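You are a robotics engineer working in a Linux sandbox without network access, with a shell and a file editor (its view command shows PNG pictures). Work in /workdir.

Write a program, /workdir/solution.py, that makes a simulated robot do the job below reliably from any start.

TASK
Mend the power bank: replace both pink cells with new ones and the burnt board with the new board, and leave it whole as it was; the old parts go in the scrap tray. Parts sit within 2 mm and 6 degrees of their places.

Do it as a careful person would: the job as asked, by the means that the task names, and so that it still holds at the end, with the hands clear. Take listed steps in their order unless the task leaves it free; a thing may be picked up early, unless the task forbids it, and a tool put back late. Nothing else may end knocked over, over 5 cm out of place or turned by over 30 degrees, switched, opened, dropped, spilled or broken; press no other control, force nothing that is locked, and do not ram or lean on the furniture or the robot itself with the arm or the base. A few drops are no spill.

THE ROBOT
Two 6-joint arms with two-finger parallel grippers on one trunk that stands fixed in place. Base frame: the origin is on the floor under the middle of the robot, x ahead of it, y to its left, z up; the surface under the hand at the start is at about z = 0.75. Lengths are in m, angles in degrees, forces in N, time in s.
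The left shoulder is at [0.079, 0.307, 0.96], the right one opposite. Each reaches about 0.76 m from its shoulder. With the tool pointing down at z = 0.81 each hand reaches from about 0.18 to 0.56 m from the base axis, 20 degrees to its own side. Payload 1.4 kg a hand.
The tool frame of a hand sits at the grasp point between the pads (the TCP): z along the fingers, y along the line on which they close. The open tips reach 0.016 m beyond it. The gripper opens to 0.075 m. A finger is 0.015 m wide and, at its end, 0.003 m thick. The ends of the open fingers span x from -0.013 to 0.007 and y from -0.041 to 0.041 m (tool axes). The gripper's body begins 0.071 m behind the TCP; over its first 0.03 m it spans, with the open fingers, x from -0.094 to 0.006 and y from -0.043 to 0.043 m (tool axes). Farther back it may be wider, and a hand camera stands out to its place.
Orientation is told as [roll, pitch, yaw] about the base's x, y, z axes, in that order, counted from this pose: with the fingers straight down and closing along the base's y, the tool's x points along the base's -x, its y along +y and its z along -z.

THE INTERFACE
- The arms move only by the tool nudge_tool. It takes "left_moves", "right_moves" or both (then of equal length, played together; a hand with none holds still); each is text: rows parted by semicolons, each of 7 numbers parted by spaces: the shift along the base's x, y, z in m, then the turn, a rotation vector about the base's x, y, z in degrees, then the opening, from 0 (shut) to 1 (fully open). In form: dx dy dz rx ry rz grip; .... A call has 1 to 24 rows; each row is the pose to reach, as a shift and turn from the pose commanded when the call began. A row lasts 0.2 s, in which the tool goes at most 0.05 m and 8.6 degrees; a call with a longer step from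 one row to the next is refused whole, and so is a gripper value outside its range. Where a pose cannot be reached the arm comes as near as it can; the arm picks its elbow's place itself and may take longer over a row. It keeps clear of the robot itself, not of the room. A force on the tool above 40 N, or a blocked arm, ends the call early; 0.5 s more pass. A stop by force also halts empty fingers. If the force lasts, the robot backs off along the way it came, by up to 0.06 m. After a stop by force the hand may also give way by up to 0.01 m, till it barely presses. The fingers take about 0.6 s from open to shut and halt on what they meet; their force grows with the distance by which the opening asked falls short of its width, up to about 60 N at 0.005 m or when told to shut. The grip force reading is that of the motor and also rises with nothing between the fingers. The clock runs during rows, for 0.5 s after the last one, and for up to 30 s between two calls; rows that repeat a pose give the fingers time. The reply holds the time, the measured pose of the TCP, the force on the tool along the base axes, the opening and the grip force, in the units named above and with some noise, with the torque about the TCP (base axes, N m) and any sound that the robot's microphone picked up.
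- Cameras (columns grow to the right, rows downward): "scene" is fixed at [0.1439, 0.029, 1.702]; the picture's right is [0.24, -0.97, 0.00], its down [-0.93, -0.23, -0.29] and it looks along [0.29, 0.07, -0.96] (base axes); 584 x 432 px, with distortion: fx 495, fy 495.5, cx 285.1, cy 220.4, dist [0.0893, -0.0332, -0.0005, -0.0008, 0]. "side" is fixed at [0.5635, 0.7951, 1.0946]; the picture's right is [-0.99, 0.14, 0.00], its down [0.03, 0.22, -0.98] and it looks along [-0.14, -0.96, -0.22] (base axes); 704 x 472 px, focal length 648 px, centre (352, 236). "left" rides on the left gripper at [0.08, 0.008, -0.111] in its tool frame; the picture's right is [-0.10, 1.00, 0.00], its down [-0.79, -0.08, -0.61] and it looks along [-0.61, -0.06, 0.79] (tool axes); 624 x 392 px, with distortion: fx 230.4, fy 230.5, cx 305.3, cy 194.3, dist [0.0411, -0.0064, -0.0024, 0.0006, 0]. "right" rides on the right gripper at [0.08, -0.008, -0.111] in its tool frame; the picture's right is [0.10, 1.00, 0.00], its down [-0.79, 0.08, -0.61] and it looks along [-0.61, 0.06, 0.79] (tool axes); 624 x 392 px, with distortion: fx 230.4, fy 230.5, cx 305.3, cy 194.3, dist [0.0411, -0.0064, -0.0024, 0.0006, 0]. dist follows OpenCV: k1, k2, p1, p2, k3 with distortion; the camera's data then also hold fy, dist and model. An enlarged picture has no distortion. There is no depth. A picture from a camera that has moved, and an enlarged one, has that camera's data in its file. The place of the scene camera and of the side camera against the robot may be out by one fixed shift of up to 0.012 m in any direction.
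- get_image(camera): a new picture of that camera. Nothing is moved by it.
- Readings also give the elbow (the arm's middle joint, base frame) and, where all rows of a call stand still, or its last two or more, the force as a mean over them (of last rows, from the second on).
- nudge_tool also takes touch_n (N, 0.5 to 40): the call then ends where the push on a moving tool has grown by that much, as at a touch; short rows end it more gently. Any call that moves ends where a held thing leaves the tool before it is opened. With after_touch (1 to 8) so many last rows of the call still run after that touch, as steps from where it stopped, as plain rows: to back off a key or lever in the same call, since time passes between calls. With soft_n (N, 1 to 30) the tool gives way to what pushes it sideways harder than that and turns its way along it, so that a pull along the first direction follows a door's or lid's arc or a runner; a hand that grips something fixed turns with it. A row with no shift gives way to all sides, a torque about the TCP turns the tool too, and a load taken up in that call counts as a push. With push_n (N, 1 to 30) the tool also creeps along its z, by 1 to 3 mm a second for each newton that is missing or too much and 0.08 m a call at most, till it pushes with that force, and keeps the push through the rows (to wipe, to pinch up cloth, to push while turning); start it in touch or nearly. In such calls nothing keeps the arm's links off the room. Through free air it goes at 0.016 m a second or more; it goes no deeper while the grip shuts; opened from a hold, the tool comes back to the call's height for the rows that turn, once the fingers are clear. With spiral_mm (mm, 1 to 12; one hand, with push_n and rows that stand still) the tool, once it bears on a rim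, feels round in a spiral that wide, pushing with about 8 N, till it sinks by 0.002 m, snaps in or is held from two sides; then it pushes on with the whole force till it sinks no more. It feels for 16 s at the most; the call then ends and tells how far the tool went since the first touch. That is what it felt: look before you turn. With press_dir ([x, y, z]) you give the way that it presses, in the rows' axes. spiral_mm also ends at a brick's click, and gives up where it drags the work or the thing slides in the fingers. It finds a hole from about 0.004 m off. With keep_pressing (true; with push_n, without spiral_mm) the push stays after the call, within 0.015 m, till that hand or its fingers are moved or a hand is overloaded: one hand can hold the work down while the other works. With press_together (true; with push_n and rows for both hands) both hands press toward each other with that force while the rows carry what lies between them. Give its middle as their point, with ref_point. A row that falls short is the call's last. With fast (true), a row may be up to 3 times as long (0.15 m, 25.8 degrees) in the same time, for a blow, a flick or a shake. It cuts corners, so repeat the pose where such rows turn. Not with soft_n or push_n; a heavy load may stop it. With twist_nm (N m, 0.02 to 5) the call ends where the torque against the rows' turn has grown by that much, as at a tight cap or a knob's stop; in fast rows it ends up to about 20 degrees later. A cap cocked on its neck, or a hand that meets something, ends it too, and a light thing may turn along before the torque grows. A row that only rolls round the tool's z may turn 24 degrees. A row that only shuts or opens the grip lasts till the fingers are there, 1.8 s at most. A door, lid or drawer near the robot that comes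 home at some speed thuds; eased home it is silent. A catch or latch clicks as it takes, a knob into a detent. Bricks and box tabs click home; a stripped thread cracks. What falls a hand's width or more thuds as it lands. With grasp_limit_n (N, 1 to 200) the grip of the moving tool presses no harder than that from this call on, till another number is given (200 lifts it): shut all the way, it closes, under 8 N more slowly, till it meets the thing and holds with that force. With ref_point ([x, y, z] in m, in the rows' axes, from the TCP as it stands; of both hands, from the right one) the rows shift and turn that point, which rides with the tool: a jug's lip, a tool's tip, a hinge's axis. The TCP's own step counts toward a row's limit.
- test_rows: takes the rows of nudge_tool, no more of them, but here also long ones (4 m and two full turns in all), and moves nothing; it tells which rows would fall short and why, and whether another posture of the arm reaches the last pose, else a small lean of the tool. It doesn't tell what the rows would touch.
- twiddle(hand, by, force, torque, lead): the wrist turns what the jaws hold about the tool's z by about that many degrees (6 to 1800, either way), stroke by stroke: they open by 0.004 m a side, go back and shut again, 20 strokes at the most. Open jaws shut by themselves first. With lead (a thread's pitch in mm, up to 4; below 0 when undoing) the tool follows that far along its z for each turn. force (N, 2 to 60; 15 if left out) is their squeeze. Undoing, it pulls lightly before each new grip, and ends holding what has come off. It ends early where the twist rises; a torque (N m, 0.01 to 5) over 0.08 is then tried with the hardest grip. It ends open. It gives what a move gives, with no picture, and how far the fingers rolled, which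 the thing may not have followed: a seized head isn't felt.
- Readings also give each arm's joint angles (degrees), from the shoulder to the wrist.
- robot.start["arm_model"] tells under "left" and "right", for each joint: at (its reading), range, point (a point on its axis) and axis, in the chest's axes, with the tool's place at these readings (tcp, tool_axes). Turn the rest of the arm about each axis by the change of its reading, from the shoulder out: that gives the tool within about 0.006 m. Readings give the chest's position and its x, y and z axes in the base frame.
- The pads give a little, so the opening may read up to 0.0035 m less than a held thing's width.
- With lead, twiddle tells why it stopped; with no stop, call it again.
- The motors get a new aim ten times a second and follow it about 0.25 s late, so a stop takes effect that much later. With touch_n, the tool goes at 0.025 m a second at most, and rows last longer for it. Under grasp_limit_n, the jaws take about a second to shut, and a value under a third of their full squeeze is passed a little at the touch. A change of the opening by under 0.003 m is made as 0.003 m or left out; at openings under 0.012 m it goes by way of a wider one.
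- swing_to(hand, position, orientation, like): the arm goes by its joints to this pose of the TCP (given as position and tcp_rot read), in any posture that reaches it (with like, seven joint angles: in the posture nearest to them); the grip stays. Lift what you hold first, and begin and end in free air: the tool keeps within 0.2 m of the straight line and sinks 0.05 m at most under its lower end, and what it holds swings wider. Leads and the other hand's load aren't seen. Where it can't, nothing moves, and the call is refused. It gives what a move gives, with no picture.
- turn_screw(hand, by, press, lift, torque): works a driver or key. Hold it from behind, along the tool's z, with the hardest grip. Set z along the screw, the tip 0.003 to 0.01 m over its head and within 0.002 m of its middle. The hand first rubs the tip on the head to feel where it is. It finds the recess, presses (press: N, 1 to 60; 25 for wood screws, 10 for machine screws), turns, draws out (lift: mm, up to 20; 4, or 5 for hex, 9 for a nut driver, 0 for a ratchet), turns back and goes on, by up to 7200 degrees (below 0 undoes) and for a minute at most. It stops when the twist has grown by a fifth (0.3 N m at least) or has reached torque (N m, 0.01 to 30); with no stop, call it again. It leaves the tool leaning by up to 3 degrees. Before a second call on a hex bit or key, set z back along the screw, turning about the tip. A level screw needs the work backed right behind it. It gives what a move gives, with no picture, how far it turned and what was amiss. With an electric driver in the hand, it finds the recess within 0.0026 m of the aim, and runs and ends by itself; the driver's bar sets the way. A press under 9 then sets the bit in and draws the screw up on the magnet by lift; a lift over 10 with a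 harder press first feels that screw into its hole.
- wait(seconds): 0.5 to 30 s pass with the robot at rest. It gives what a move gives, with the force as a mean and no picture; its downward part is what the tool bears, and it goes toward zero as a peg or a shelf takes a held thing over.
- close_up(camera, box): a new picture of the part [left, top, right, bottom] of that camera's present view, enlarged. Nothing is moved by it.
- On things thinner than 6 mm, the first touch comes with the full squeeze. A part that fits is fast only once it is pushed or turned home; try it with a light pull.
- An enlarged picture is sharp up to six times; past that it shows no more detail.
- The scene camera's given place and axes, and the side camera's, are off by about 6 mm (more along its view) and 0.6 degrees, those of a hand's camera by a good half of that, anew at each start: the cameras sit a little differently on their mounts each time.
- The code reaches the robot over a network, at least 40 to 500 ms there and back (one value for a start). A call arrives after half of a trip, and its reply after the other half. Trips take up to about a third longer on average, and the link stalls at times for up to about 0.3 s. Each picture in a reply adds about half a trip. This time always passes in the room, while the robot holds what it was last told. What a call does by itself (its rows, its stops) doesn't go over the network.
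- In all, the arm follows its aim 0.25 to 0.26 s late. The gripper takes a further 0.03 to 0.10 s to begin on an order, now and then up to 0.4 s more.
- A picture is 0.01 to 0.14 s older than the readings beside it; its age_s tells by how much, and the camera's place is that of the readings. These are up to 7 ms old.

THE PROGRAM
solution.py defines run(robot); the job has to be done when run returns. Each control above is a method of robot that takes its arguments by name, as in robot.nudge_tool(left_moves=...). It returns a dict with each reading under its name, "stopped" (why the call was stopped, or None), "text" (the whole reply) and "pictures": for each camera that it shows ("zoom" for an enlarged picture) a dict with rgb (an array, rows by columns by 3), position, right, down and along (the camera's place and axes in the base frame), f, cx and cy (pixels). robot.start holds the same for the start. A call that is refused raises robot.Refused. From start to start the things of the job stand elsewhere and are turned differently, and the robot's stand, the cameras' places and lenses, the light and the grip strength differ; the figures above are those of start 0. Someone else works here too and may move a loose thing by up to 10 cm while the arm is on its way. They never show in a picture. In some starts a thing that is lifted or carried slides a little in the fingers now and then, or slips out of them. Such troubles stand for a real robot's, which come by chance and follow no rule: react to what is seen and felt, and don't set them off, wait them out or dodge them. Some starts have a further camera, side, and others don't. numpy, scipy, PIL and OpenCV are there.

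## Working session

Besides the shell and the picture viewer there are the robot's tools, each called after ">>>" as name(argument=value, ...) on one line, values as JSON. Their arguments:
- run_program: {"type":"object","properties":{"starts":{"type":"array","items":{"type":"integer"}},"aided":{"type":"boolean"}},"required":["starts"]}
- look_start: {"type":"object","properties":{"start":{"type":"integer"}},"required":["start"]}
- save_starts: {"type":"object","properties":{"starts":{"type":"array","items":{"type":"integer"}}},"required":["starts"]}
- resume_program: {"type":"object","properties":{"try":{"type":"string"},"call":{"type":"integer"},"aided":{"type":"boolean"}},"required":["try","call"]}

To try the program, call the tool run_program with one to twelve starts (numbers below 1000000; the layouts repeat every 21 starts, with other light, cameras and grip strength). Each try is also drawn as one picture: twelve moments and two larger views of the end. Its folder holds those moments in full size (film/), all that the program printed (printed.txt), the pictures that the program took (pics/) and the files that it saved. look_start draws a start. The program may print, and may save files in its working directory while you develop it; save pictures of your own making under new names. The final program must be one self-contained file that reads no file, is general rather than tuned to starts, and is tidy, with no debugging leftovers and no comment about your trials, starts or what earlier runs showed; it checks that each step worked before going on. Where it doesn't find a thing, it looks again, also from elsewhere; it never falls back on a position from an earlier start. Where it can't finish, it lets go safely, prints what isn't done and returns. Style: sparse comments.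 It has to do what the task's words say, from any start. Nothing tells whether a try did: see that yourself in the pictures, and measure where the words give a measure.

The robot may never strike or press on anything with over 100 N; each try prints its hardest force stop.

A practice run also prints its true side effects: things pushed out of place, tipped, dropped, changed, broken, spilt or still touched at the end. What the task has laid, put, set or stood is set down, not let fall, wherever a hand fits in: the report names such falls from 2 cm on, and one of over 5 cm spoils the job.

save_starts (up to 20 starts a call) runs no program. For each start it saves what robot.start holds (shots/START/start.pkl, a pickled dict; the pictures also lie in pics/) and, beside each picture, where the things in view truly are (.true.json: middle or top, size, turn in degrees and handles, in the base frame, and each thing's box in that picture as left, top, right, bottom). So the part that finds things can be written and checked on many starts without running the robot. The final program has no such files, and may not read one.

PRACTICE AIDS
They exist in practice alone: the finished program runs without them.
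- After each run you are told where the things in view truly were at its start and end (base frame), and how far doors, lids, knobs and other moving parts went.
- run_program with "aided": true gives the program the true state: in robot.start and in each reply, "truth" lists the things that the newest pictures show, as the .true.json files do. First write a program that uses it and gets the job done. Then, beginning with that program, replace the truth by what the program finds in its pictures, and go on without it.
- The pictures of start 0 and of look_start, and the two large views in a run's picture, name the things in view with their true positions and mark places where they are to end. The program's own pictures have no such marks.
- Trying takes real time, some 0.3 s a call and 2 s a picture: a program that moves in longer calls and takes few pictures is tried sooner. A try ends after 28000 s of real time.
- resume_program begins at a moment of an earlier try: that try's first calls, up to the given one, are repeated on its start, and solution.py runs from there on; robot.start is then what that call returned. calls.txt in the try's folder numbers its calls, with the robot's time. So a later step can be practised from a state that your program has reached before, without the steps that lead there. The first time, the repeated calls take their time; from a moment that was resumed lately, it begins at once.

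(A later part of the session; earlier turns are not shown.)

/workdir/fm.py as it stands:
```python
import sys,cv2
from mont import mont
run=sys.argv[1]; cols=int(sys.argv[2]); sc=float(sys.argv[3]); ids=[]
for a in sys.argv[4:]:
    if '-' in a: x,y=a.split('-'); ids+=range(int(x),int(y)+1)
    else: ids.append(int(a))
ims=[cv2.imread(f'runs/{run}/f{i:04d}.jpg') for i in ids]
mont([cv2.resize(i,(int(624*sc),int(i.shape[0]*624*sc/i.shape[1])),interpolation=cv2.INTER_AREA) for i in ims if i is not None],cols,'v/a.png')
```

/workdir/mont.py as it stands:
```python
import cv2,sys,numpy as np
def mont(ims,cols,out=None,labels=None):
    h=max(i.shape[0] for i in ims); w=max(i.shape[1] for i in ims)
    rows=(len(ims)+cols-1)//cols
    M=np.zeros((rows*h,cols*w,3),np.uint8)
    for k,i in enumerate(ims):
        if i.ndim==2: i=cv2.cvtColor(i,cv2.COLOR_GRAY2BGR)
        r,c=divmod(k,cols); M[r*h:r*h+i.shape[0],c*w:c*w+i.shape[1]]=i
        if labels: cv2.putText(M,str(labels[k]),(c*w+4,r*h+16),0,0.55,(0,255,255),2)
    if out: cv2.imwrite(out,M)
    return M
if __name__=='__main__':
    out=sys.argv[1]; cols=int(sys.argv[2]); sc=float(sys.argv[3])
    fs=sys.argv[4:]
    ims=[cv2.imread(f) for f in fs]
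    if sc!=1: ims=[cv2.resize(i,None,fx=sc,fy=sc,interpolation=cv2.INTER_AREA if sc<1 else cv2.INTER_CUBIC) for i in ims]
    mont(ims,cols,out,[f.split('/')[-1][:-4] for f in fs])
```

>>> run_program(starts=[105,106,107,108,110,111,113,118,119,120,122,124], aided=true)

```text
start 105: the program ran to its end; ended at 1059 s after 723 calls; force stops 0; side effects: none; picture: runs/050_start105/film.png
truly, at the start (base frame, m): power bank case middle [0.455, -0.157, 0.763], turned -107.0 degrees; new board middle [0.521, 0.118, 0.766], turned -146.0 degrees; new green cell middle [0.629, 0.052, 0.759], turned 116.0 degrees; new green cell middle [0.519, -0.003, 0.759], turned 127.0 degrees; white power bank lid middle [0.46, -0.144, 0.768], turned -107.0 degrees; burnt board middle [0.471, -0.108, 0.763], turned -107.0 degrees; scrap tray top [0.368, -0.04, 0.754], turned -66.0 degrees; blue bottle cap middle [0.366, -0.395, 1.061], turned -95.0 degrees; large water bottle middle [0.366, -0.395, 0.907], turned -95.0 degrees; red scrap tray middle [0.368, -0.04, 0.765], turned -66.0 degrees; clear swing hood middle [0.473, -0.575, 0.943], turned to -0.0 degrees (shut 0.0, open 72.0); blue swing-hood box middle [0.482, -0.583, 0.912], turned -135.0 degrees; tall black gift box lid middle [0.563, -0.543, 0.946], turned -135.0 degrees; tall black gift box middle [0.563, -0.543, 0.92], turned -135.0 degrees; white spares tray middle [0.547, 0.15, 0.756], turned -146.0 degrees; white glue spreader middle [0.629, -0.29, 0.753], turned -127.0 degrees
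truly, at the end (base frame, m): power bank case middle [0.469, -0.15, 0.763], turned -108.0 degrees; new board middle [0.485, -0.101, 0.763], turned -108.0 degrees; new green cell middle [0.454, -0.145, 0.763], turned -108.0 degrees; new green cell middle [0.485, -0.155, 0.763], turned -107.0 degrees; yellow cell clip middle [0.469, -0.15, 0.767], turned -108.0 degrees; white power bank lid middle [0.474, -0.137, 0.768], turned -108.0 degrees; pink cell middle [0.358, -0.029, 0.763], turned 24.0 degrees; pink cell middle [0.374, -0.063, 0.763], turned 23.0 degrees; burnt board middle [0.406, -0.025, 0.758], turned 25.0 degrees; scrap tray top [0.369, -0.041, 0.754], turned -66.0 degrees; blue bottle cap middle [0.366, -0.395, 1.061], turned -95.0 degrees; large water bottle middle [0.366, -0.395, 0.907], turned -95.0 degrees; clear swing hood middle [0.473, -0.575, 0.943], turned to -0.0 degrees (shut 0.0, open 72.0); blue swing-hood box middle [0.482, -0.583, 0.912], turned -135.0 degrees; tall black gift box lid middle [0.563, -0.543, 0.946], turned -135.0 degrees; white lotion bottle cap middle [0.482, -0.68, 1.048], turned -108.0 degrees
truly, parts that move: clear swing hood turns from 0 (shut) to 72 (open) degrees: -0 at the start, -0 to -0 on the way, -0 at the end; warmer switch slides from 0 (shut) to 16 (open) mm: -0 at the start, -0 to -0 on the way, -0 at the end
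The power bank is mended.
troubles 0 calls 723 pics 205 real 946 cpu 133

start 106: the program ran to its end; ended at 808 s after 556 calls; force stops 0; side effects: none; picture: runs/050_start106/film.png
truly, at the start (base frame, m): power bank case middle [0.493, 0.057, 0.763], turned -110.0 degrees; new board middle [0.467, 0.175, 0.766], turned -90.0 degrees; new green cell middle [0.404, -0.022, 0.759], turned -117.0 degrees; new green cell middle [0.518, 0.341, 0.759], turned -25.0 degrees; white power bank lid middle [0.498, 0.07, 0.768], turned -110.0 degrees; scrap tray top [0.517, -0.083, 0.754], turned 92.0 degrees; white spares tray middle [0.455, 0.215, 0.756], turned -90.0 degrees; red scrap tray middle [0.517, -0.083, 0.765], turned 92.0 degrees; warmer switch middle [0.637, 0.164, 0.783], slid to -0.0 (shut 0.0, open 0.016)
truly, at the end (base frame, m): power bank case middle [0.492, 0.061, 0.763], turned -111.0 degrees; new board middle [0.511, 0.109, 0.763], turned -111.0 degrees; new green cell middle [0.507, 0.055, 0.763], turned -111.0 degrees; new green cell middle [0.477, 0.067, 0.763], turned -112.0 degrees; white power bank lid middle [0.497, 0.074, 0.768], turned -111.0 degrees; pink cell middle [0.534, -0.07, 0.763], turned 2.0 degrees; pink cell middle [0.535, -0.102, 0.763], turned 2.0 degrees; burnt board middle [0.489, -0.087, 0.758], turned 3.0 degrees; scrap tray top [0.518, -0.084, 0.754], turned 92.0 degrees; white spares tray middle [0.455, 0.215, 0.756], turned -90.0 degrees; blue bottle cap middle [0.688, -0.271, 1.061], turned -50.0 degrees
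truly, parts that move: warmer switch slides from 0 (shut) to 16 (open) mm: -0 at the start, -0 to -0 on the way, -0 at the end
The power bank is mended.
troubles 0 calls 556 pics 143 real 713 cpu 92

start 107: the program ran to its end; ended at 816 s after 566 calls; force stops 0; side effects: none; picture: runs/050_start107/film.png
truly, at the start (base frame, m): power bank case middle [0.376, -0.005, 0.763], turned -123.0 degrees; new board middle [0.374, 0.157, 0.766], turned -112.0 degrees; new green cell middle [0.463, 0.18, 0.759], turned -121.0 degrees; new green cell middle [0.494, 0.058, 0.759], turned -37.0 degrees; white power bank lid middle [0.384, 0.006, 0.768], turned -123.0 degrees; burnt board middle [0.404, 0.037, 0.763], turned -123.0 degrees; scrap tray top [0.355, -0.165, 0.754], turned -90.0 degrees; red scrap tray middle [0.355, -0.165, 0.765], turned -90.0 degrees; white spares tray middle [0.377, 0.198, 0.756], turned -112.0 degrees; large water bottle middle [0.588, -0.321, 0.907], turned -50.0 degrees; blue bottle cap middle [0.588, -0.321, 1.061], turned -50.0 degrees; warmer switch middle [0.537, 0.114, 0.783], slid to -0.0 (shut 0.0, open 0.016); screen warmer middle [0.62, 0.18, 0.785], turned -90.0 degrees; blue opening pick middle [0.539, 0.335, 0.75], turned -81.0 degrees; clear beaker middle [0.545, 0.455, 0.853], turned -90.0 degrees; white glue spreader middle [0.7, -0.061, 0.753], turned -82.0 degrees
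truly, at the end (base frame, m): power bank case middle [0.388, 0.004, 0.763], turned -123.0 degrees; new board middle [0.416, 0.047, 0.763], turned -123.0 degrees; new green cell middle [0.375, 0.013, 0.763], turned -123.0 degrees; new green cell middle [0.402, -0.004, 0.763], turned -123.0 degrees; white power bank lid middle [0.396, 0.016, 0.768], turned -123.0 degrees; pink cell middle [0.372, -0.151, 0.763], turned 0.0 degrees; pink cell middle [0.372, -0.184, 0.763], turned 0.0 degrees; burnt board middle [0.325, -0.168, 0.758], turned 0.0 degrees; scrap tray top [0.356, -0.167, 0.754], turned -90.0 degrees; blue bottle cap middle [0.588, -0.321, 1.061], turned -50.0 degrees; large water bottle middle [0.588, -0.321, 0.907], turned -50.0 degrees; clear beaker middle [0.545, 0.455, 0.853], turned -90.0 degrees; white spares tray middle [0.377, 0.198, 0.756], turned -112.0 degrees; antistatic brush middle [0.468, 0.549, 0.804], turned -86.0 degrees; red scrap tray middle [0.356, -0.167, 0.765], turned -90.0 degrees
truly, parts that move: warmer switch slides from 0 (shut) to 16 (open) mm: -0 at the start, -0 to -0 on the way, -0 at the end
The power bank is mended.
troubles 0 calls 566 pics 155 real 732 cpu 95

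start 108: the program ran to its end; ended at 876 s after 543 calls; force stops 0; side effects: none; picture: runs/050_start108/film.png
truly, at the start (base frame, m): power bank case middle [0.305, 0.038, 0.763], turned -100.0 degrees; new board middle [0.377, 0.202, 0.766], turned -112.0 degrees; new green cell middle [0.367, 0.317, 0.763], turned 39.0 degrees; new green cell middle [0.452, 0.077, 0.759], turned -78.0 degrees; white power bank lid middle [0.308, 0.051, 0.768], turned -100.0 degrees; burnt board middle [0.314, 0.088, 0.763], turned -100.0 degrees; scrap tray top [0.305, -0.115, 0.754], turned -90.0 degrees; white spares tray middle [0.381, 0.244, 0.756], turned -112.0 degrees; red scrap tray middle [0.305, -0.115, 0.765], turned -90.0 degrees; warmer switch middle [0.487, 0.164, 0.783], slid to -0.0 (shut 0.0, open 0.016); screen warmer middle [0.57, 0.23, 0.785], turned -90.0 degrees; blue opening pick middle [0.489, 0.385, 0.75], turned -81.0 degrees; blue opening pick middle [0.529, 0.386, 0.75], turned -100.0 degrees; clear beaker middle [0.495, 0.505, 0.853], turned -90.0 degrees; large water bottle middle [0.538, -0.271, 0.907], turned -50.0 degrees; antistatic brush middle [0.418, 0.599, 0.804], turned -86.0 degrees
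truly, at the end (base frame, m): power bank case middle [0.305, 0.041, 0.763], turned -102.0 degrees; new board middle [0.315, 0.091, 0.763], turned -101.0 degrees; new green cell middle [0.321, 0.038, 0.763], turned -102.0 degrees; new green cell middle [0.289, 0.045, 0.763], turned -102.0 degrees; white power bank lid middle [0.308, 0.055, 0.768], turned -102.0 degrees; pink cell middle [0.278, -0.122, 0.763], turned -90.0 degrees; pink cell middle [0.319, -0.123, 0.763], turned -90.0 degrees; burnt board middle [0.345, -0.113, 0.758], turned 0.0 degrees; scrap tray top [0.307, -0.118, 0.754], turned -90.0 degrees; blue bottle cap middle [0.538, -0.271, 1.061], turned -50.0 degrees; large water bottle middle [0.538, -0.271, 0.907], turned -50.0 degrees; clear beaker middle [0.495, 0.505, 0.853], turned -90.0 degrees; white spares tray middle [0.381, 0.244, 0.756], turned -112.0 degrees; red scrap tray middle [0.307, -0.118, 0.765], turned -90.0 degrees; warmer switch middle [0.487, 0.164, 0.783], slid to -0.0 (shut 0.0, open 0.016)
truly, parts that move: warmer switch slides from 0 (shut) to 16 (open) mm: -0 at the start, -0 to -0 on the way, -0 at the end
Setback: the lid is not to be seen
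The power bank is mended.
troubles 1 calls 543 pics 151 real 763 cpu 98

start 110: the program ran to its end; ended at 1112 s after 751 calls; force stops 0; side effects: none; picture: runs/050_start110/film.png
truly, at the start (base frame, m): power bank case middle [0.444, -0.125, 0.763], turned 178.0 degrees; new board middle [0.527, 0.183, 0.766], turned -131.0 degrees; new green cell middle [0.582, 0.08, 0.759], turned 164.0 degrees; new green cell middle [0.632, 0.134, 0.759], turned -23.0 degrees; white power bank lid middle [0.458, -0.125, 0.768], turned 178.0 degrees; scrap tray top [0.392, 0.08, 0.754], turned -154.0 degrees; large water bottle middle [0.366, -0.325, 0.907], turned -95.0 degrees; red scrap tray middle [0.392, 0.08, 0.765], turned -154.0 degrees; clear swing hood middle [0.473, -0.505, 0.943], turned to -0.0 degrees (shut 0.0, open 72.0); white glue spreader middle [0.629, -0.22, 0.753], turned -127.0 degrees; tall black gift box lid middle [0.563, -0.472, 0.946], turned -135.0 degrees; blue swing-hood box middle [0.482, -0.512, 0.912], turned -135.0 degrees; tall black gift box middle [0.563, -0.472, 0.92], turned -135.0 degrees; white spares tray middle [0.544, 0.221, 0.756], turned -131.0 degrees; glue tin lid middle [0.686, -0.262, 0.767], turned -135.0 degrees; warmer switch middle [0.637, 0.019, 0.783], slid to -0.0 (shut 0.0, open 0.016)
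truly, at the end (base frame, m): power bank case middle [0.442, -0.127, 0.763], turned 179.0 degrees; new board middle [0.493, -0.128, 0.763], turned 179.0 degrees; new green cell middle [0.443, -0.111, 0.763], turned 179.0 degrees; new green cell middle [0.442, -0.144, 0.763], turned 180.0 degrees; white power bank lid middle [0.456, -0.128, 0.768], turned 179.0 degrees; pink cell middle [0.389, 0.114, 0.763], turned 41.0 degrees; pink cell middle [0.415, 0.063, 0.763], turned 25.0 degrees; burnt board middle [0.395, 0.084, 0.758], turned 115.0 degrees; scrap tray top [0.396, 0.084, 0.754], turned -154.0 degrees; blue bottle cap middle [0.366, -0.325, 1.061], turned -95.0 degrees; large water bottle middle [0.366, -0.325, 0.907], turned -95.0 degrees; clear swing hood middle [0.473, -0.505, 0.943], turned to -0.0 degrees (shut 0.0, open 72.0); white lotion bottle cap middle [0.482, -0.609, 1.048], turned -108.0 degrees; blue swing-hood box middle [0.482, -0.512, 0.912], turned -135.0 degrees; steel wristwatch middle [0.35, -0.615, 0.899], turned -107.0 degrees; tall black gift box lid middle [0.563, -0.472, 0.946], turned -135.0 degrees
truly, parts that move: clear swing hood turns from 0 (shut) to 72 (open) degrees: -0 at the start, -0 to -0 on the way, -0 at the end; warmer switch slides from 0 (shut) to 16 (open) mm: -0 at the start, -0 to -0 on the way, -0 at the end; watch bracelet end turns from 0 (shut) to 100 (open) degrees: -0 at the start, -0 to -0 on the way, -0 at the end
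The power bank is mended.
troubles 0 calls 751 pics 193 real 957 cpu 125

start 111: the program ran to its end; ended at 1014 s after 683 calls; force stops 0; side effects: none; picture: runs/050_start111/film.png
truly, at the start (base frame, m): power bank case middle [0.523, -0.149, 0.763], turned -100.0 degrees; new board middle [0.62, 0.11, 0.766], turned -144.0 degrees; new green cell middle [0.469, 0.116, 0.759], turned -133.0 degrees; new green cell middle [0.618, -0.069, 0.759], turned -55.0 degrees; white power bank lid middle [0.525, -0.135, 0.768], turned -100.0 degrees; burnt board middle [0.532, -0.098, 0.763], turned -100.0 degrees; scrap tray top [0.426, -0.041, 0.754], turned 126.0 degrees; large water bottle middle [0.436, -0.325, 0.907], turned -95.0 degrees; blue bottle cap middle [0.436, -0.325, 1.061], turned -95.0 degrees; red scrap tray middle [0.426, -0.041, 0.765], turned 126.0 degrees; clear swing hood middle [0.544, -0.505, 0.943], turned to -0.0 degrees (shut 0.0, open 72.0); blue swing-hood box middle [0.552, -0.512, 0.912], turned -135.0 degrees; tall black gift box lid middle [0.634, -0.472, 0.946], turned -135.0 degrees; tall black gift box middle [0.634, -0.472, 0.92], turned -135.0 degrees; small black screwdriver middle [0.351, -0.573, 0.753], turned 13.0 degrees; white glue spreader middle [0.7, -0.22, 0.753], turned -127.0 degrees
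truly, at the end (base frame, m): power bank case middle [0.532, -0.146, 0.763], turned -100.0 degrees; new board middle [0.541, -0.096, 0.763], turned -100.0 degrees; new green cell middle [0.548, -0.149, 0.763], turned -100.0 degrees; new green cell middle [0.516, -0.143, 0.763], turned -100.0 degrees; white power bank lid middle [0.535, -0.132, 0.768], turned -100.0 degrees; pink cell middle [0.417, -0.006, 0.763], turned 38.0 degrees; pink cell middle [0.442, -0.038, 0.763], turned 38.0 degrees; burnt board middle [0.384, -0.053, 0.758], turned -143.0 degrees; scrap tray top [0.414, -0.03, 0.754], turned 127.0 degrees; blue bottle cap middle [0.436, -0.325, 1.061], turned -95.0 degrees; large water bottle middle [0.436, -0.325, 0.907], turned -95.0 degrees; clear swing hood middle [0.544, -0.505, 0.943], turned to -0.0 degrees (shut 0.0, open 72.0); steel wristwatch middle [0.42, -0.615, 0.899], turned -107.0 degrees; blue swing-hood box middle [0.552, -0.512, 0.912], turned -135.0 degrees; watch bracelet end middle [0.451, -0.624, 0.897], turned to -0.0 degrees (shut 0.0, open 100.0); white lotion bottle middle [0.553, -0.609, 0.968], turned -108.0 degrees
truly, parts that move: clear swing hood turns from 0 (shut) to 72 (open) degrees: -0 at the start, -0 to -0 on the way, -0 at the end; watch bracelet end turns from 0 (shut) to 100 (open) degrees: -0 at the start, -0 to -0 on the way, -0 at the end; warmer switch slides from 0 (shut) to 16 (open) mm: -0 at the start, -0 to -0 on the way, -0 at the end
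Setback: the new cell is not to be seen
Setback: the fingers missed the new board
The power bank is mended.
troubles 2 calls 683 pics 180 real 911 cpu 132

start 113: the program ran to its end; ended at 1215 s after 744 calls; force stops 0; side effects: none; picture: runs/050_start113/film.png
truly, at the start (base frame, m): power bank case middle [0.383, -0.085, 0.763], turned -144.0 degrees; new board middle [0.375, 0.048, 0.766], turned -90.0 degrees; new green cell middle [0.482, 0.102, 0.759], turned -25.0 degrees; new green cell middle [0.402, 0.265, 0.759], turned 160.0 degrees; white power bank lid middle [0.395, -0.076, 0.768], turned -144.0 degrees; burnt board middle [0.425, -0.055, 0.763], turned -144.0 degrees; scrap tray top [0.535, -0.17, 0.754], turned -172.0 degrees; white spares tray middle [0.363, 0.088, 0.756], turned -90.0 degrees; red scrap tray middle [0.535, -0.17, 0.765], turned -172.0 degrees; large water bottle middle [0.638, -0.371, 0.907], turned -50.0 degrees; blue bottle cap middle [0.638, -0.371, 1.061], turned -50.0 degrees; warmer switch middle [0.587, 0.064, 0.783], slid to -0.0 (shut 0.0, open 0.016)
truly, at the end (base frame, m): power bank case middle [0.405, -0.086, 0.763], turned -146.0 degrees; new board middle [0.447, -0.057, 0.763], turned -146.0 degrees; new green cell middle [0.414, -0.099, 0.763], turned -145.0 degrees; new green cell middle [0.396, -0.072, 0.763], turned -146.0 degrees; yellow cell clip middle [0.405, -0.086, 0.767], turned -145.0 degrees; white power bank lid middle [0.416, -0.078, 0.768], turned -145.0 degrees; pink cell middle [0.546, -0.202, 0.763], turned -158.0 degrees; pink cell middle [0.528, -0.164, 0.763], turned -67.0 degrees; burnt board middle [0.556, -0.135, 0.758], turned 52.0 degrees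; scrap tray top [0.538, -0.17, 0.754], turned -173.0 degrees; blue bottle cap middle [0.638, -0.371, 1.061], turned -50.0 degrees; antistatic brush middle [0.518, 0.499, 0.804], turned -86.0 degrees; large water bottle middle [0.638, -0.371, 0.907], turned -50.0 degrees; clear beaker middle [0.595, 0.405, 0.853], turned -90.0 degrees
truly, parts that move: warmer switch slides from 0 (shut) to 16 (open) mm: -0 at the start, -0 to -0 on the way, -0 at the end
The power bank is mended.
troubles 0 calls 744 pics 214 real 976 cpu 137

start 118: the program ran to its end; ended at 1098 s after 730 calls; force stops 0; side effects: none; picture: runs/050_start118/film.png
truly, at the start (base frame, m): power bank case middle [0.503, -0.114, 0.763], turned -154.0 degrees; new board middle [0.487, 0.141, 0.766], turned -142.0 degrees; new green cell middle [0.556, 0.063, 0.759], turned 62.0 degrees; new green cell middle [0.582, 0.296, 0.759], turned -47.0 degrees; white power bank lid middle [0.516, -0.108, 0.768], turned -154.0 degrees; burnt board middle [0.549, -0.092, 0.763], turned -154.0 degrees; scrap tray top [0.354, -0.037, 0.754], turned 50.0 degrees; large water bottle middle [0.366, -0.324, 0.907], turned -95.0 degrees; blue bottle cap middle [0.366, -0.324, 1.061], turned -95.0 degrees; red scrap tray middle [0.354, -0.037, 0.765], turned 50.0 degrees; white spares tray middle [0.511, 0.174, 0.756], turned -142.0 degrees; clear swing hood middle [0.474, -0.504, 0.943], turned to -0.0 degrees (shut 0.0, open 72.0); warmer switch middle [0.637, 0.019, 0.783], slid to -0.0 (shut 0.0, open 0.016); blue swing-hood box middle [0.482, -0.512, 0.912], turned -135.0 degrees; tall black gift box lid middle [0.563, -0.472, 0.946], turned -135.0 degrees; tall black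 gift box middle [0.563, -0.472, 0.92], turned -135.0 degrees
truly, at the end (base frame, m): power bank case middle [0.503, -0.115, 0.763], turned -153.0 degrees; new board middle [0.548, -0.092, 0.763], turned -153.0 degrees; new green cell middle [0.51, -0.129, 0.763], turned -153.0 degrees; new green cell middle [0.495, -0.1, 0.763], turned -153.0 degrees; white power bank lid middle [0.515, -0.109, 0.768], turned -153.0 degrees; pink cell middle [0.39, -0.05, 0.763], turned -40.0 degrees; pink cell middle [0.372, -0.076, 0.763], turned -40.0 degrees; burnt board middle [0.347, -0.03, 0.758], turned -32.0 degrees; scrap tray top [0.369, -0.052, 0.754], turned 50.0 degrees; blue bottle cap middle [0.366, -0.324, 1.061], turned -95.0 degrees; large water bottle middle [0.366, -0.324, 0.907], turned -95.0 degrees; clear swing hood middle [0.474, -0.504, 0.943], turned to -0.0 degrees (shut 0.0, open 72.0); white lotion bottle cap middle [0.482, -0.609, 1.048], turned -108.0 degrees; blue swing-hood box middle [0.482, -0.512, 0.912], turned -135.0 degrees; steel wristwatch middle [0.35, -0.615, 0.899], turned -107.0 degrees; tall black gift box lid middle [0.563, -0.472, 0.946], turned -135.0 degrees
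truly, parts that move: clear swing hood turns from 0 (shut) to 72 (open) degrees: -0 at the start, -0 to -0 on the way, -0 at the end; warmer switch slides from 0 (shut) to 16 (open) mm: -0 at the start, -0 to -0 on the way, -0 at the end; watch bracelet end turns from 0 (shut) to 100 (open) degrees: -0 at the start, -0 to -0 on the way, -0 at the end
Setback: the left arm was stopped: stopped in row 3 (left hand): the held thing left the tool; the commanded pose is now the measured one
Setback: something is in the way of the burnt board
The power bank is mended.
troubles 2 calls 730 pics 185 real 968 cpu 125

start 119: the program ran to its end; ended at 1068 s after 687 calls; force stops 0; side effects: none; picture: runs/050_start119/film.png
truly, at the start (base frame, m): power bank case middle [0.486, -0.126, 0.763], turned -108.0 degrees; new board middle [0.356, 0.023, 0.766], turned -88.0 degrees; new green cell middle [0.253, -0.158, 0.759], turned -65.0 degrees; new green cell middle [0.32, -0.055, 0.759], turned 174.0 degrees; white power bank lid middle [0.49, -0.112, 0.768], turned -108.0 degrees; scrap tray top [0.305, -0.265, 0.754], turned -90.0 degrees; red scrap tray middle [0.305, -0.265, 0.765], turned -90.0 degrees; white spares tray middle [0.343, 0.062, 0.756], turned -88.0 degrees; large water bottle middle [0.538, -0.421, 0.907], turned -50.0 degrees; blue bottle cap middle [0.538, -0.421, 1.061], turned -50.0 degrees; warmer switch middle [0.487, 0.014, 0.783], slid to -0.0 (shut 0.0, open 0.016); screen warmer middle [0.57, 0.08, 0.785], turned -90.0 degrees; blue opening pick middle [0.489, 0.235, 0.75], turned -81.0 degrees; blue opening pick middle [0.529, 0.236, 0.75], turned -100.0 degrees; white glue spreader middle [0.65, -0.161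, 0.753], turned -82.0 degrees; clear beaker middle [0.495, 0.355, 0.853], turned -90.0 degrees
truly, at the end (base frame, m): power bank case middle [0.475, -0.128, 0.763], turned -109.0 degrees; new board middle [0.491, -0.08, 0.763], turned -110.0 degrees; new green cell middle [0.49, -0.133, 0.763], turned -109.0 degrees; new green cell middle [0.459, -0.123, 0.763], turned -109.0 degrees; yellow cell clip middle [0.475, -0.128, 0.767], turned -109.0 degrees; white power bank lid middle [0.479, -0.115, 0.768], turned -108.0 degrees; pink cell middle [0.278, -0.271, 0.763], turned -90.0 degrees; pink cell middle [0.311, -0.275, 0.763], turned -90.0 degrees; burnt board middle [0.337, -0.265, 0.758], turned 179.0 degrees; scrap tray top [0.306, -0.267, 0.754], turned -90.0 degrees; blue bottle cap middle [0.538, -0.421, 1.061], turned -50.0 degrees; clear beaker middle [0.495, 0.355, 0.853], turned -90.0 degrees; antistatic brush middle [0.418, 0.449, 0.804], turned -86.0 degrees; large water bottle middle [0.538, -0.421, 0.907], turned -50.0 degrees; red scrap tray middle [0.306, -0.267, 0.765], turned -90.0 degrees; water-damaged green board middle [0.505, 0.495, 0.802], turned -86.0 degrees
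truly, parts that move: warmer switch slides from 0 (shut) to 16 (open) mm: -0 at the start, -0 to -0 on the way, -0 at the end; clear swing hood turns from 0 (shut) to 72 (open) degrees: -0 at the start, -0 to -0 on the way, -0 at the end; kitchen scale tare button slides from 0 (shut) to 2 (open) mm: -0 at the start, -0 to -0 on the way, -0 at the end
The power bank is mended.
troubles 0 calls 687 pics 209 real 913 cpu 124

start 120: the program ran to its end; ended at 953 s after 601 calls; force stops 0; side effects: none; picture: runs/050_start120/film.png
truly, at the start (base frame, m): power bank case middle [0.342, 0.027, 0.763], turned -131.0 degrees; new board middle [0.427, 0.14, 0.766], turned -89.0 degrees; new green cell middle [0.505, -0.012, 0.759], turned -37.0 degrees; new green cell middle [0.282, 0.271, 0.759], turned -120.0 degrees; white power bank lid middle [0.351, 0.037, 0.768], turned -131.0 degrees; scrap tray top [0.355, -0.115, 0.754], turned -90.0 degrees; red scrap tray middle [0.355, -0.115, 0.765], turned -90.0 degrees; white spares tray middle [0.414, 0.18, 0.756], turned -89.0 degrees; warmer switch middle [0.537, 0.164, 0.783], slid to -0.0 (shut 0.0, open 0.016); large water bottle middle [0.588, -0.271, 0.907], turned -50.0 degrees; blue bottle cap middle [0.588, -0.271, 1.061], turned -50.0 degrees; screen warmer middle [0.62, 0.23, 0.785], turned -90.0 degrees; blue opening pick middle [0.539, 0.385, 0.75], turned -81.0 degrees; blue opening pick middle [0.579, 0.386, 0.75], turned -100.0 degrees; white glue spreader middle [0.7, -0.011, 0.753], turned -82.0 degrees
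truly, at the end (base frame, m): power bank case middle [0.343, 0.029, 0.763], turned -130.0 degrees; new board middle [0.375, 0.068, 0.763], turned -130.0 degrees; new green cell middle [0.355, 0.019, 0.763], turned -130.0 degrees; new green cell middle [0.33, 0.039, 0.763], turned -130.0 degrees; white power bank lid middle [0.352, 0.04, 0.768], turned -130.0 degrees; pink cell middle [0.361, -0.124, 0.763], turned -75.0 degrees; pink cell middle [0.33, -0.125, 0.763], turned -75.0 degrees; burnt board middle [0.388, -0.112, 0.758], turned 16.0 degrees; scrap tray top [0.358, -0.119, 0.754], turned -90.0 degrees; blue bottle cap middle [0.588, -0.271, 1.061], turned -50.0 degrees; large water bottle middle [0.588, -0.271, 0.907], turned -50.0 degrees; clear beaker middle [0.545, 0.505, 0.853], turned -90.0 degrees; white spares tray middle [0.414, 0.18, 0.756], turned -89.0 degrees; red scrap tray middle [0.358, -0.119, 0.765], turned -90.0 degrees; antistatic brush middle [0.468, 0.599, 0.804], turned -86.0 degrees
truly, parts that move: warmer switch slides from 0 (shut) to 16 (open) mm: -0 at the start, -0 to -0 on the way, -0 at the end
The power bank is mended.
troubles 0 calls 601 pics 163 real 823 cpu 111

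start 122: the program ran to its end; ended at 961 s after 617 calls; force stops 0; side effects: none; picture: runs/050_start122/film.png
truly, at the start (base frame, m): power bank case middle [0.55, 0.117, 0.763], turned -47.0 degrees; new board middle [0.489, 0.03, 0.766], turned -45.0 degrees; new green cell middle [0.342, 0.031, 0.759], turned -43.0 degrees; new green cell middle [0.675, 0.042, 0.759], turned -68.0 degrees; white power bank lid middle [0.541, 0.128, 0.768], turned -47.0 degrees; burnt board middle [0.516, 0.155, 0.763], turned -47.0 degrees; scrap tray top [0.638, -0.13, 0.754], turned -57.0 degrees; clear beaker middle [0.382, 0.389, 0.853], turned -45.0 degrees; antistatic brush middle [0.26, 0.401, 0.804], turned -41.0 degrees; blue opening pick middle [0.462, 0.3, 0.75], turned -36.0 degrees; white spares tray middle [0.453, 0.049, 0.756], turned -45.0 degrees; grey tool pot middle [0.467, 0.453, 0.84], turned -45.0 degrees; blue opening pick middle [0.49, 0.328, 0.75], turned -55.0 degrees; water-damaged green board middle [0.29, 0.495, 0.802], turned -41.0 degrees; blue opening pick middle [0.518, 0.357, 0.75], turned -50.0 degrees; bath start key middle [0.428, 0.532, 0.85], slid to -0.0 (shut 0.0, open 0.002)
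truly, at the end (base frame, m): power bank case middle [0.543, 0.126, 0.763], turned -46.0 degrees; new board middle [0.508, 0.163, 0.763], turned -45.0 degrees; new green cell middle [0.555, 0.138, 0.763], turned -45.0 degrees; new green cell middle [0.532, 0.115, 0.763], turned -45.0 degrees; white power bank lid middle [0.534, 0.136, 0.768], turned -46.0 degrees; pink cell middle [0.665, -0.135, 0.763], turned 32.0 degrees; pink cell middle [0.649, -0.106, 0.763], turned 33.0 degrees; burnt board middle [0.618, -0.146, 0.758], turned 33.0 degrees; scrap tray top [0.64, -0.13, 0.754], turned -57.0 degrees; clear beaker middle [0.382, 0.389, 0.853], turned -45.0 degrees; antistatic brush middle [0.26, 0.401, 0.804], turned -41.0 degrees; water-damaged green board middle [0.29, 0.495, 0.802], turned -41.0 degrees; kitchen scale tare button middle [0.176, 0.523, 0.819], slid to -0.0 (shut 0.0, open 0.002); grey tool pot middle [0.467, 0.453, 0.84], turned -45.0 degrees; bath start key middle [0.428, 0.532, 0.85], slid to -0.0 (shut 0.0, open 0.002); bath lid middle [0.466, 0.607, 0.915], turned to -0.0 degrees (shut 0.0, open 105.0)
truly, parts that move: bath start key slides from 0 (shut) to 2 (open) mm: -0 at the start, -0 to -0 on the way, -0 at the end; warmer switch slides from 0 (shut) to 16 (open) mm: -0 at the start, -0 to -0 on the way, -0 at the end; bath lid turns from 0 (shut) to 105 (open) degrees: -0 at the start, -0 to -0 on the way, -0 at the end; kitchen scale tare button slides from 0 (shut) to 2 (open) mm: -0 at the start, -0 to -0 on the way, -0 at the end
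Setback: a pose is out of reach
Setback: the lid is not to be seen
The power bank is mended.
troubles 2 calls 617 pics 167 real 829 cpu 110

start 124: the program ran to its end; ended at 1077 s after 653 calls; force stops 0; side effects: none; picture: runs/050_start124/film.png
truly, at the start (base frame, m): power bank case middle [0.45, -0.154, 0.763], turned -103.0 degrees; new board middle [0.282, 0.0, 0.766], turned -115.0 degrees; new green cell middle [0.338, -0.097, 0.759], turned 164.0 degrees; new green cell middle [0.302, 0.243, 0.759], turned -30.0 degrees; white power bank lid middle [0.453, -0.141, 0.768], turned -103.0 degrees; burnt board middle [0.461, -0.105, 0.763], turned -103.0 degrees; scrap tray top [0.305, -0.215, 0.754], turned -90.0 degrees; white spares tray middle [0.289, 0.042, 0.756], turned -115.0 degrees; red scrap tray middle [0.305, -0.215, 0.765], turned -90.0 degrees; blue bottle cap middle [0.538, -0.371, 1.061], turned -50.0 degrees; warmer switch middle [0.487, 0.064, 0.783], slid to -0.0 (shut 0.0, open 0.016); large water bottle middle [0.538, -0.371, 0.907], turned -50.0 degrees; screen warmer middle [0.57, 0.13, 0.785], turned -90.0 degrees; blue opening pick middle [0.488, 0.285, 0.75], turned -81.0 degrees
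truly, at the end (base frame, m): power bank case middle [0.45, -0.149, 0.763], turned -102.0 degrees; new board middle [0.461, -0.099, 0.763], turned -102.0 degrees; new green cell middle [0.466, -0.152, 0.763], turned -102.0 degrees; new green cell middle [0.434, -0.145, 0.763], turned -103.0 degrees; white power bank lid middle [0.453, -0.135, 0.768], turned -102.0 degrees; pink cell middle [0.278, -0.222, 0.763], turned -90.0 degrees; pink cell middle [0.32, -0.223, 0.763], turned -90.0 degrees; burnt board middle [0.342, -0.216, 0.758], turned -179.0 degrees; scrap tray top [0.306, -0.217, 0.754], turned -90.0 degrees; blue bottle cap middle [0.538, -0.371, 1.061], turned -50.0 degrees; large water bottle middle [0.538, -0.371, 0.907], turned -50.0 degrees; clear beaker middle [0.495, 0.405, 0.853], turned -90.0 degrees; red scrap tray middle [0.306, -0.217, 0.765], turned -90.0 degrees; blue opening pick middle [0.488, 0.285, 0.75], turned -81.0 degrees; grey tool pot middle [0.6, 0.39, 0.84], turned -90.0 degrees
truly, parts that move: warmer switch slides from 0 (shut) to 16 (open) mm: -0 at the start, -0 to -0 on the way, -0 at the end
The power bank is mended.
troubles 0 calls 653 pics 173 real 901 cpu 111
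```

```bash
cd /workdir; ./ctx 050_start111 12 10 | tail -36; echo ------; ./ctx 050_start118 12 14; echo -----; ./ctx 050_start122 5 4
```

```text
    f96 r m:new cell 0.13 14 [-8.8 -9.3 -3.3 -0.7 -0.4 12.7]
  !! c342 the new cell is not to be seen
RECOVER c342
FIND c342 new cell
    f97 r trial:new cell 0.85 99 [ 2.3 -2.3 0.8 0.2 -0.2 4.8]
    f98 r trial:new cell 0.67 80 [ 0.3 -2. 1.5 -3.7 -0.7 4. ]
    f99 r trial:new cell 0.67 80 [ 8.3 4. 1.5 -3.5 -0.4 4. ]
PICK_UP c344 new cell [left cost 4.3 A tilt -10 roll 20/0 last [277. -85.] -60]
  way right cost 0.0 top 389
  way left cost 0.0 top 359
    f100 l m:new cell 0.89 102 [-4. -1.8 0.1 0.1 -0.1 -0.2]
    f101 l m:new cell 0.89 98 [-1.4 -0.7 -0. 0.3 -0.3 0. ]
--
  press 4 z -1.8 -> z -2.3 over 16
  grip 52 -> 52.4
    f143 l m:new board 0.66 73 [ 0.2 -0.6 -0.3 0.3 -0.1 0.1]
PICK_UP c495 new board [left cost 7.9 A tilt -0 roll 0/0 last [265. -31.] -60]
  way left cost 0.0 top 79
    f144 l m:new board 0.84 156 [-1.4 0.9 1.5 0.2 0.2 -0.3]
    f145 l m:new board 0.83 154 [ 0.1 -0.2 -0.2 0.1 0.1 0. ]
    f146 l m:new board 0.83 154 [-0.2 -0.5 -0.7 -0.1 0.3 0.1]
    f147 l m:new board 0.82 154 [-0.1 -0.2 -0.5 -0. 0.3 0.1]
  down [-0.1 -0.3 1. 0. -0.1 0.1] q [22. 45. 90. 43. 87. 97.] F [ 0.2 -1. -2. ]
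  grip 0 -> 0.0
  grip 56 -> 56.3
  !! c513 the fingers missed the new board
RECOVER c513
PICK_UP c514 new board [left cost 15.4 A tilt 10 roll 0/0 last [265. -31.] -60]
  way left cost 0.0 top 80
    f148 l m:new board 0.72 130 [ 6.1 -0.9 0.9 -0.2 0.1 0.8]
    f149 l m:new board 0.78 150 [ 0.4 -0. -0.2 0.1 0.1 0. ]
    f150 l m:new board 0.78 152 [ 0.1 -0.2 -0.6 0.1 0.2 0.1]
    f151 l m:new board 0.79 156 [ 0.2 0.2 -0.3 -0. 0.3 0.1]
  down [ 0.3 -0.7 0.2 -0. -0.3 0.1] q [17. 47. 90. 41. 77. 93.] F [ 0.1 -0.7 -1.4]
  grip 0 -> 42.4
    f152 l held:new board 0.78 126 [-1.2 -1. 0.4 -0.1 1.4 1.1]
------
  way left cost 0.0 top 361
    f51 l m:power bank 0.87 288 [-0.2 2.2 1.3 0.5 0.1 0.5]
    f52 l m:power bank 0.85 433 [-0.5 1.2 -0.3 0.4 0.1 0.1]
    f53 l m:power bank 0.88 532 [-0.2 0.7 -0.7 0.1 0.1 0.1]
    f54 l m:power bank 0.87 493 [-0.1 0.6 -0.4 0. 0. 0.1]
    f55 l m:power bank 0.83 456 [-0.1 -0.4 -0.2 -0. 0. 0. ]
  down [-0.4 -0.3 -2.2 0.1 -0. 0. ] q [ 29. 54. 76. 25. 64. -45.] F [-0.2 0.2 0.7]
    fine [-0.7 -0.4 -1.9] F 1.7
    fine [ 0.1 -0.2 -0.7] F 1.8
  grip 0 -> 16.7
  >> c207 nudge_tool  heard: pop
  >> c208 nudge_tool stopped in row 3 (left hand): the held thing left the tool; the commanded pose is now the measured one
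  !! c209 the left arm was stopped: stopped in row 3 (left hand): the held thing left the tool; the commanded pose is now the measured one
RECOVER c209
  way right cost 0.0 top 373
  >> c214 nudge_tool  right hand out of reach, approached as far as the arm can: row 3 (row 3: the arm is stretched; short by 0.008 m and 1.
PULL_OUT c215 pink cell [left cost 10.2 A tilt -18 roll 0/0 last [379. -25.] -39]
HOLD_CASE c215 right [56. -6.] -120 
  way left cost 0.0 top 371
  way right cost 0.0 top 386
    f56 r m:power bank 0.78 415 [ 3.1 0.4 -1.3 1. 1.4 0.1]
    f57 r m:power bank 0.80 417 [ 0.2 0.8 -1.1 0.8 1.3 0.6]
  down [ 1.7 1.6 -0.9 0.7 -0.5 0.1] q [13. 52. 90. 11. 53. 43.] F [ 0.4 0.7 -1.1]
  press 18  -> [-1. -1.6 -4.6 -0.8 0.2 -0.2] over 102
  way left cost 0.0 top 359
    f58 l m:power bank 0.77 481 [-1.5 1. 0.4 -0. 0.3 0.1]
    f59 l m:power bank 0.75 454 [-0.2 0.1 -0. 0.2 0.3 0. ]
--
  >> c451 nudge_tool  heard: pop
  way right cost 0.0 top 377
    f126 l held:burnt board 0.69 99 [-0.3 1.2 -0.2 -0.1 0.5 -0.8]
SET_DOWN c459 burnt board [331. -13.] -39 scrap tray
  way left cost 0.0 top 66
    f127 l held:burnt board 0.39 51 [-0.8 0.9 -0.4 -0.5 0.1 -0.6]
    f128 l held:burnt board 0.32 46 [-7.6 3.8 9.1 5.1 5.2 1.5]
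    f129 l m:scrap tray 0.87 107 [ 2.2 -2.3 -0.8 0.2 0.4 0.2]
    f130 l held:burnt board 0.45 49 [-1.5 0.9 -1.4 -1.7 -0.6 -1.3]
    f131 l held:burnt board 0.40 43 [ 1.6 -1.6 -6.4 5.1 6.4 0.7]
    f132 l m:scrap tray 0.83 95 [-0. -0.2 -0.6 0.1 0.3 0. ]
  down [10.3 -1.7 17.9 -0.4 -2.6 0.2] q [ 52. 29. 118. 0. 97. 11.] F [ 1.5 -1.5 -6.7]
  !! c466 something is in the way of the burnt board
RECOVER c466
SET_DOWN c469 burnt board [333. -16.] -38 scrap tray
  way left cost 0.0 top 79
    f133 l held:burnt board 0.38 47 [-0.9 0.9 -0.1 -0.5 0.3 -0.8]
    f134 l held:burnt board 0.39 51 [-0.6 0.8 -0.4 -0.1 0.4 -0.4]
    f135 l m:scrap tray 0.87 111 [ 7.6 -5.8 -0.6 0.2 0.3 -0.1]
    f136 l held:burnt board 0.41 51 [-1. 0.5 -0.4 -0.5 0.5 -1.1]
    f137 l held:burnt board 0.35 46 [-2.2 -1.2 2.1 12.4 15.8 0.2]
    f138 l m:scrap tray 0.85 99 [ 1. 0. -0.5 0.1 0.2 0.1]
  down [11. -1.7 17.9 -0.4 -2.6 -0.2] q [ 52. 31. 115. 1. 96. 10.] F [ 1.3 -1.4 -6.3]
  press 4 z 22.1 -> z 22.5 over 24
  grip 52 -> 52.4
PICK_UP c481 new board [left cost 11.6 B tilt -18 roll 0/0 mat [400. 140.] 60]
  way left cost 0.0 top 90
-----
  way left cost 0.0 top 373
  way right cost 0.0 top 359
    f180 r m:lid 0.44 86 [19.9 19.5 -4. 0.2 -0.6 0.1]
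    f181 r m:lid 0.56 115 [28.7 28.6 -4. -0. -0.1 0.2]
    surprise lid [40.7 40.7 0. 0. 0. 0.5]
  !! c531 a pose is out of reach
RECOVER c531
PICK_UP c531 lid [right cost 0.6 A tilt -25 roll 0/0 last [355. 128.] 39]
  way right cost 0.0 top 368
    f182 r m:lid 0.39 78 [16.6 12.4 -1.9 0.1 -0.2 -0.1]
    f183 r m:lid 0.45 89 [26.7 22.6 -1.9 0. -0.1 -0.1]
  !! c534 the lid is not to be seen
RECOVER c534
FIND c534 lid
    f184 r trial:lid 0.94 200 [ 0.8 -0. -3.1 0.1 0. -4.6]
    f185 r trial:lid 0.81 174 [ 0.7 -0. -3.1 0.1 0.1 -4.6]
```

```bash
cd /workdir; python3 fm.py 050_start118 3 0.7 129 130 132 135 136 138 2>&1 | tail -3; grep -n "PULL_OUT.*burnt\|booked" runs/050_start118/log.txt | cut -c1-140
```

```text
184:  booked pink cell True [ 19. -10. 15.] err None
245:  booked pink cell True [ 19. -11. 15.] err None
249:  booked pink cell True [-13. -16. 15.] err None
250:PULL_OUT c420 burnt board [left cost 3.8 A tilt -30 roll 0/0 last [331. -13.] -39]
350:  booked pink cell True [ 18. -18. 15.] err None
354:  booked pink cell True [-13. -21. 15.] err None
```

View /workdir/v/a.png

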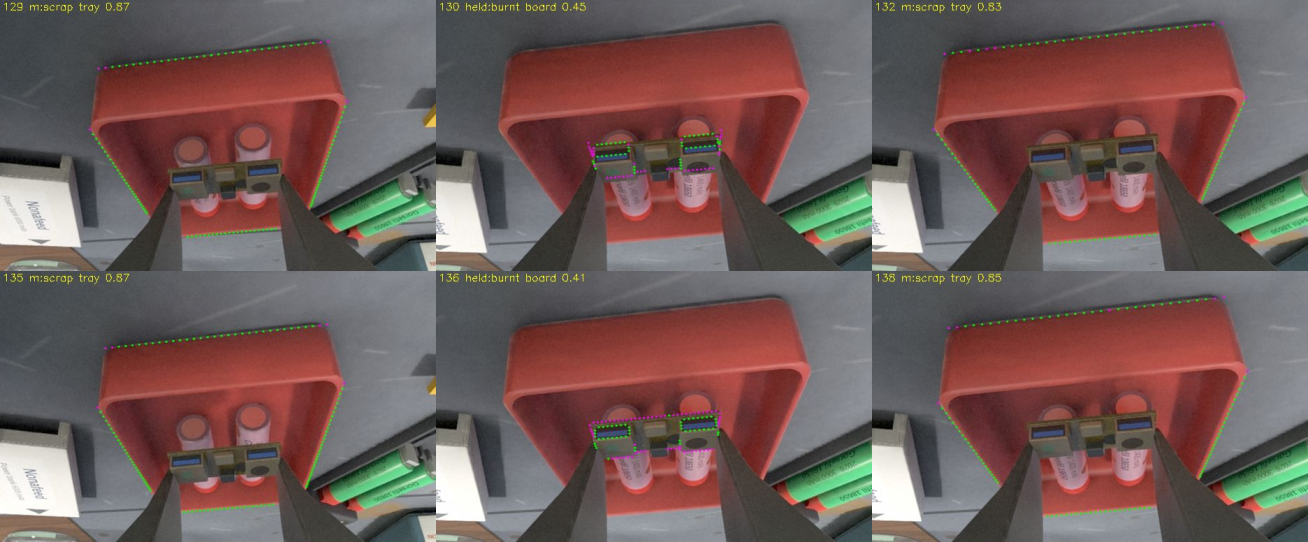

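```bash
cd /workdir; grep -l "slipped\|left the tool" runs/*/log.txt | while read f; do echo $f; grep -v "^    f\|^    wait" $f | grep -B4 -A2 -m1 "slipped\|left the tool" | cut -c1-120; done | head -50
```

```text
runs/042_start40/log.txt
  way left cost 0.0 top 361
  down [ 0.5 -1.2 1.2 -0. -0.2 -0.2] q [ 44. 48. 86. 25. 68. -42.] F [0.1 0.1 0.2]
  grip 0 -> 16.8
  >> c306 nudge_tool  heard: pop
  >> c308 nudge_tool stopped in row 1 (left hand): the held thing left the tool; the commanded pose is now the measured 
  !! c309 the pink cell slipped from the fingers
RECOVER c309
runs/047_start84/log.txt
PICK_UP c26 power bank [right cost 21.4 A tilt 10 roll 0/0 last [ 310. -155.] -60]
  way right cost 0.0 top 401
  down [ 0.9 -1.4 -0.9 -0.2 -0. -0.1] q [ 4. 35. 112. 29. 80. 113.] F [ 0.1 0.2 -0.3]
  grip 0 -> 57.1
  >> c49 nudge_tool stopped in row 5 (right hand): the held thing left the tool; the commanded pose is now the measured 
  !! c50 the power bank slipped from the fingers
RECOVER c50
runs/050_start118/log.txt
  way left cost 0.0 top 361
  down [-0.4 -0.3 -2.2 0.1 -0. 0. ] q [ 29. 54. 76. 25. 64. -45.] F [-0.2 0.2 0.7]
  grip 0 -> 16.7
  >> c207 nudge_tool  heard: pop
  >> c208 nudge_tool stopped in row 3 (left hand): the held thing left the tool; the commanded pose is now the measured 
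  !! c209 the left arm was stopped: stopped in row 3 (left hand): the held thing left the tool; the commanded pose is no
RECOVER c209
```

```bash
cd /workdir; grep -v "^    wait" runs/042_start40/log.txt | grep -A26 -m1 "slipped" | cut -c1-120
```

```text
  !! c309 the pink cell slipped from the fingers
RECOVER c309
  way right cost 0.0 top 383
  >> c314 nudge_tool  right hand out of reach, approached as far as the arm can: row 4 (row 4: the arm would meet the ot
FIND c315 pink cell
    f92 l spot:pink cell 0.76 80 [ 0.9 5.9 3.6 -0.9 -0.1 0.6]
    f93 l spot:pink cell 0.69 72 [ 0.9 -0.1 2.9 -8.3 -0. 1.1]
    f94 l spot:pink cell 0.63 72 [ 0.9 4.5 3.7 2.7 -0.1 0.2]
PICK_UP c317 pink cell [right cost 29.7 B tilt -25 roll 20 last [ 328. -226.] -90]
  way left cost 0.0 top 378
  way right cost 0.0 top 219
    f95 r m:pink cell 0.79 84 [-0. 5.7 2.9 1.9 0.4 0.2]
    f96 r m:pink cell 0.84 83 [-0.5 -0.1 0.7 0.1 -3.3 -0.1]
    f97 r m:pink cell 0.86 84 [-0.5 -0.6 0.4 -0.2 0.7 0. ]
    f98 r m:pink cell 0.82 79 [-0.3 -1.7 0.5 -0.4 7.5 -0.1]
  down [-0.2 0.8 0.3 0.3 0.1 -0. ] q [ 33. 25. 128. -0. 77. -58.] F [ 0.6 0.3 -0.9]
  grip 0 -> 16.8
    f99 r held:pink cell 0.88 67 [ 1.5 0.3 -0.8 -0.2 0.8 -0.2]
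SET_DOWN c338 pink cell [ 328. -226.] -90 scrap tray
  way right cost 0.0 top 88
    f100 r held:pink cell 0.74 59 [ 1.3 1.1 -1.9 0.1 0.2 -0.2]
    f101 r m:scrap tray 0.84 122 [ 0.1 8.8 -2.4 -1.1 0.2 -0.3]
    f102 r held:pink cell 0.75 61 [ 1.1 1. -1.5 -0.1 0. -0.1]
    f103 r m:scrap tray 0.80 110 [-1. 1.7 -1.1 -0.8 0.2 0.3]
  down [ 0.6 -1.2 -0. -0.3 0.1 0.1] q [ 10. 17. 135. 21. 66. -80.] F [ 1.1 1.3 -5.6]
  press 4 z 12.8 -> z 13.0 over 10
  grip 27 -> 26.8
```

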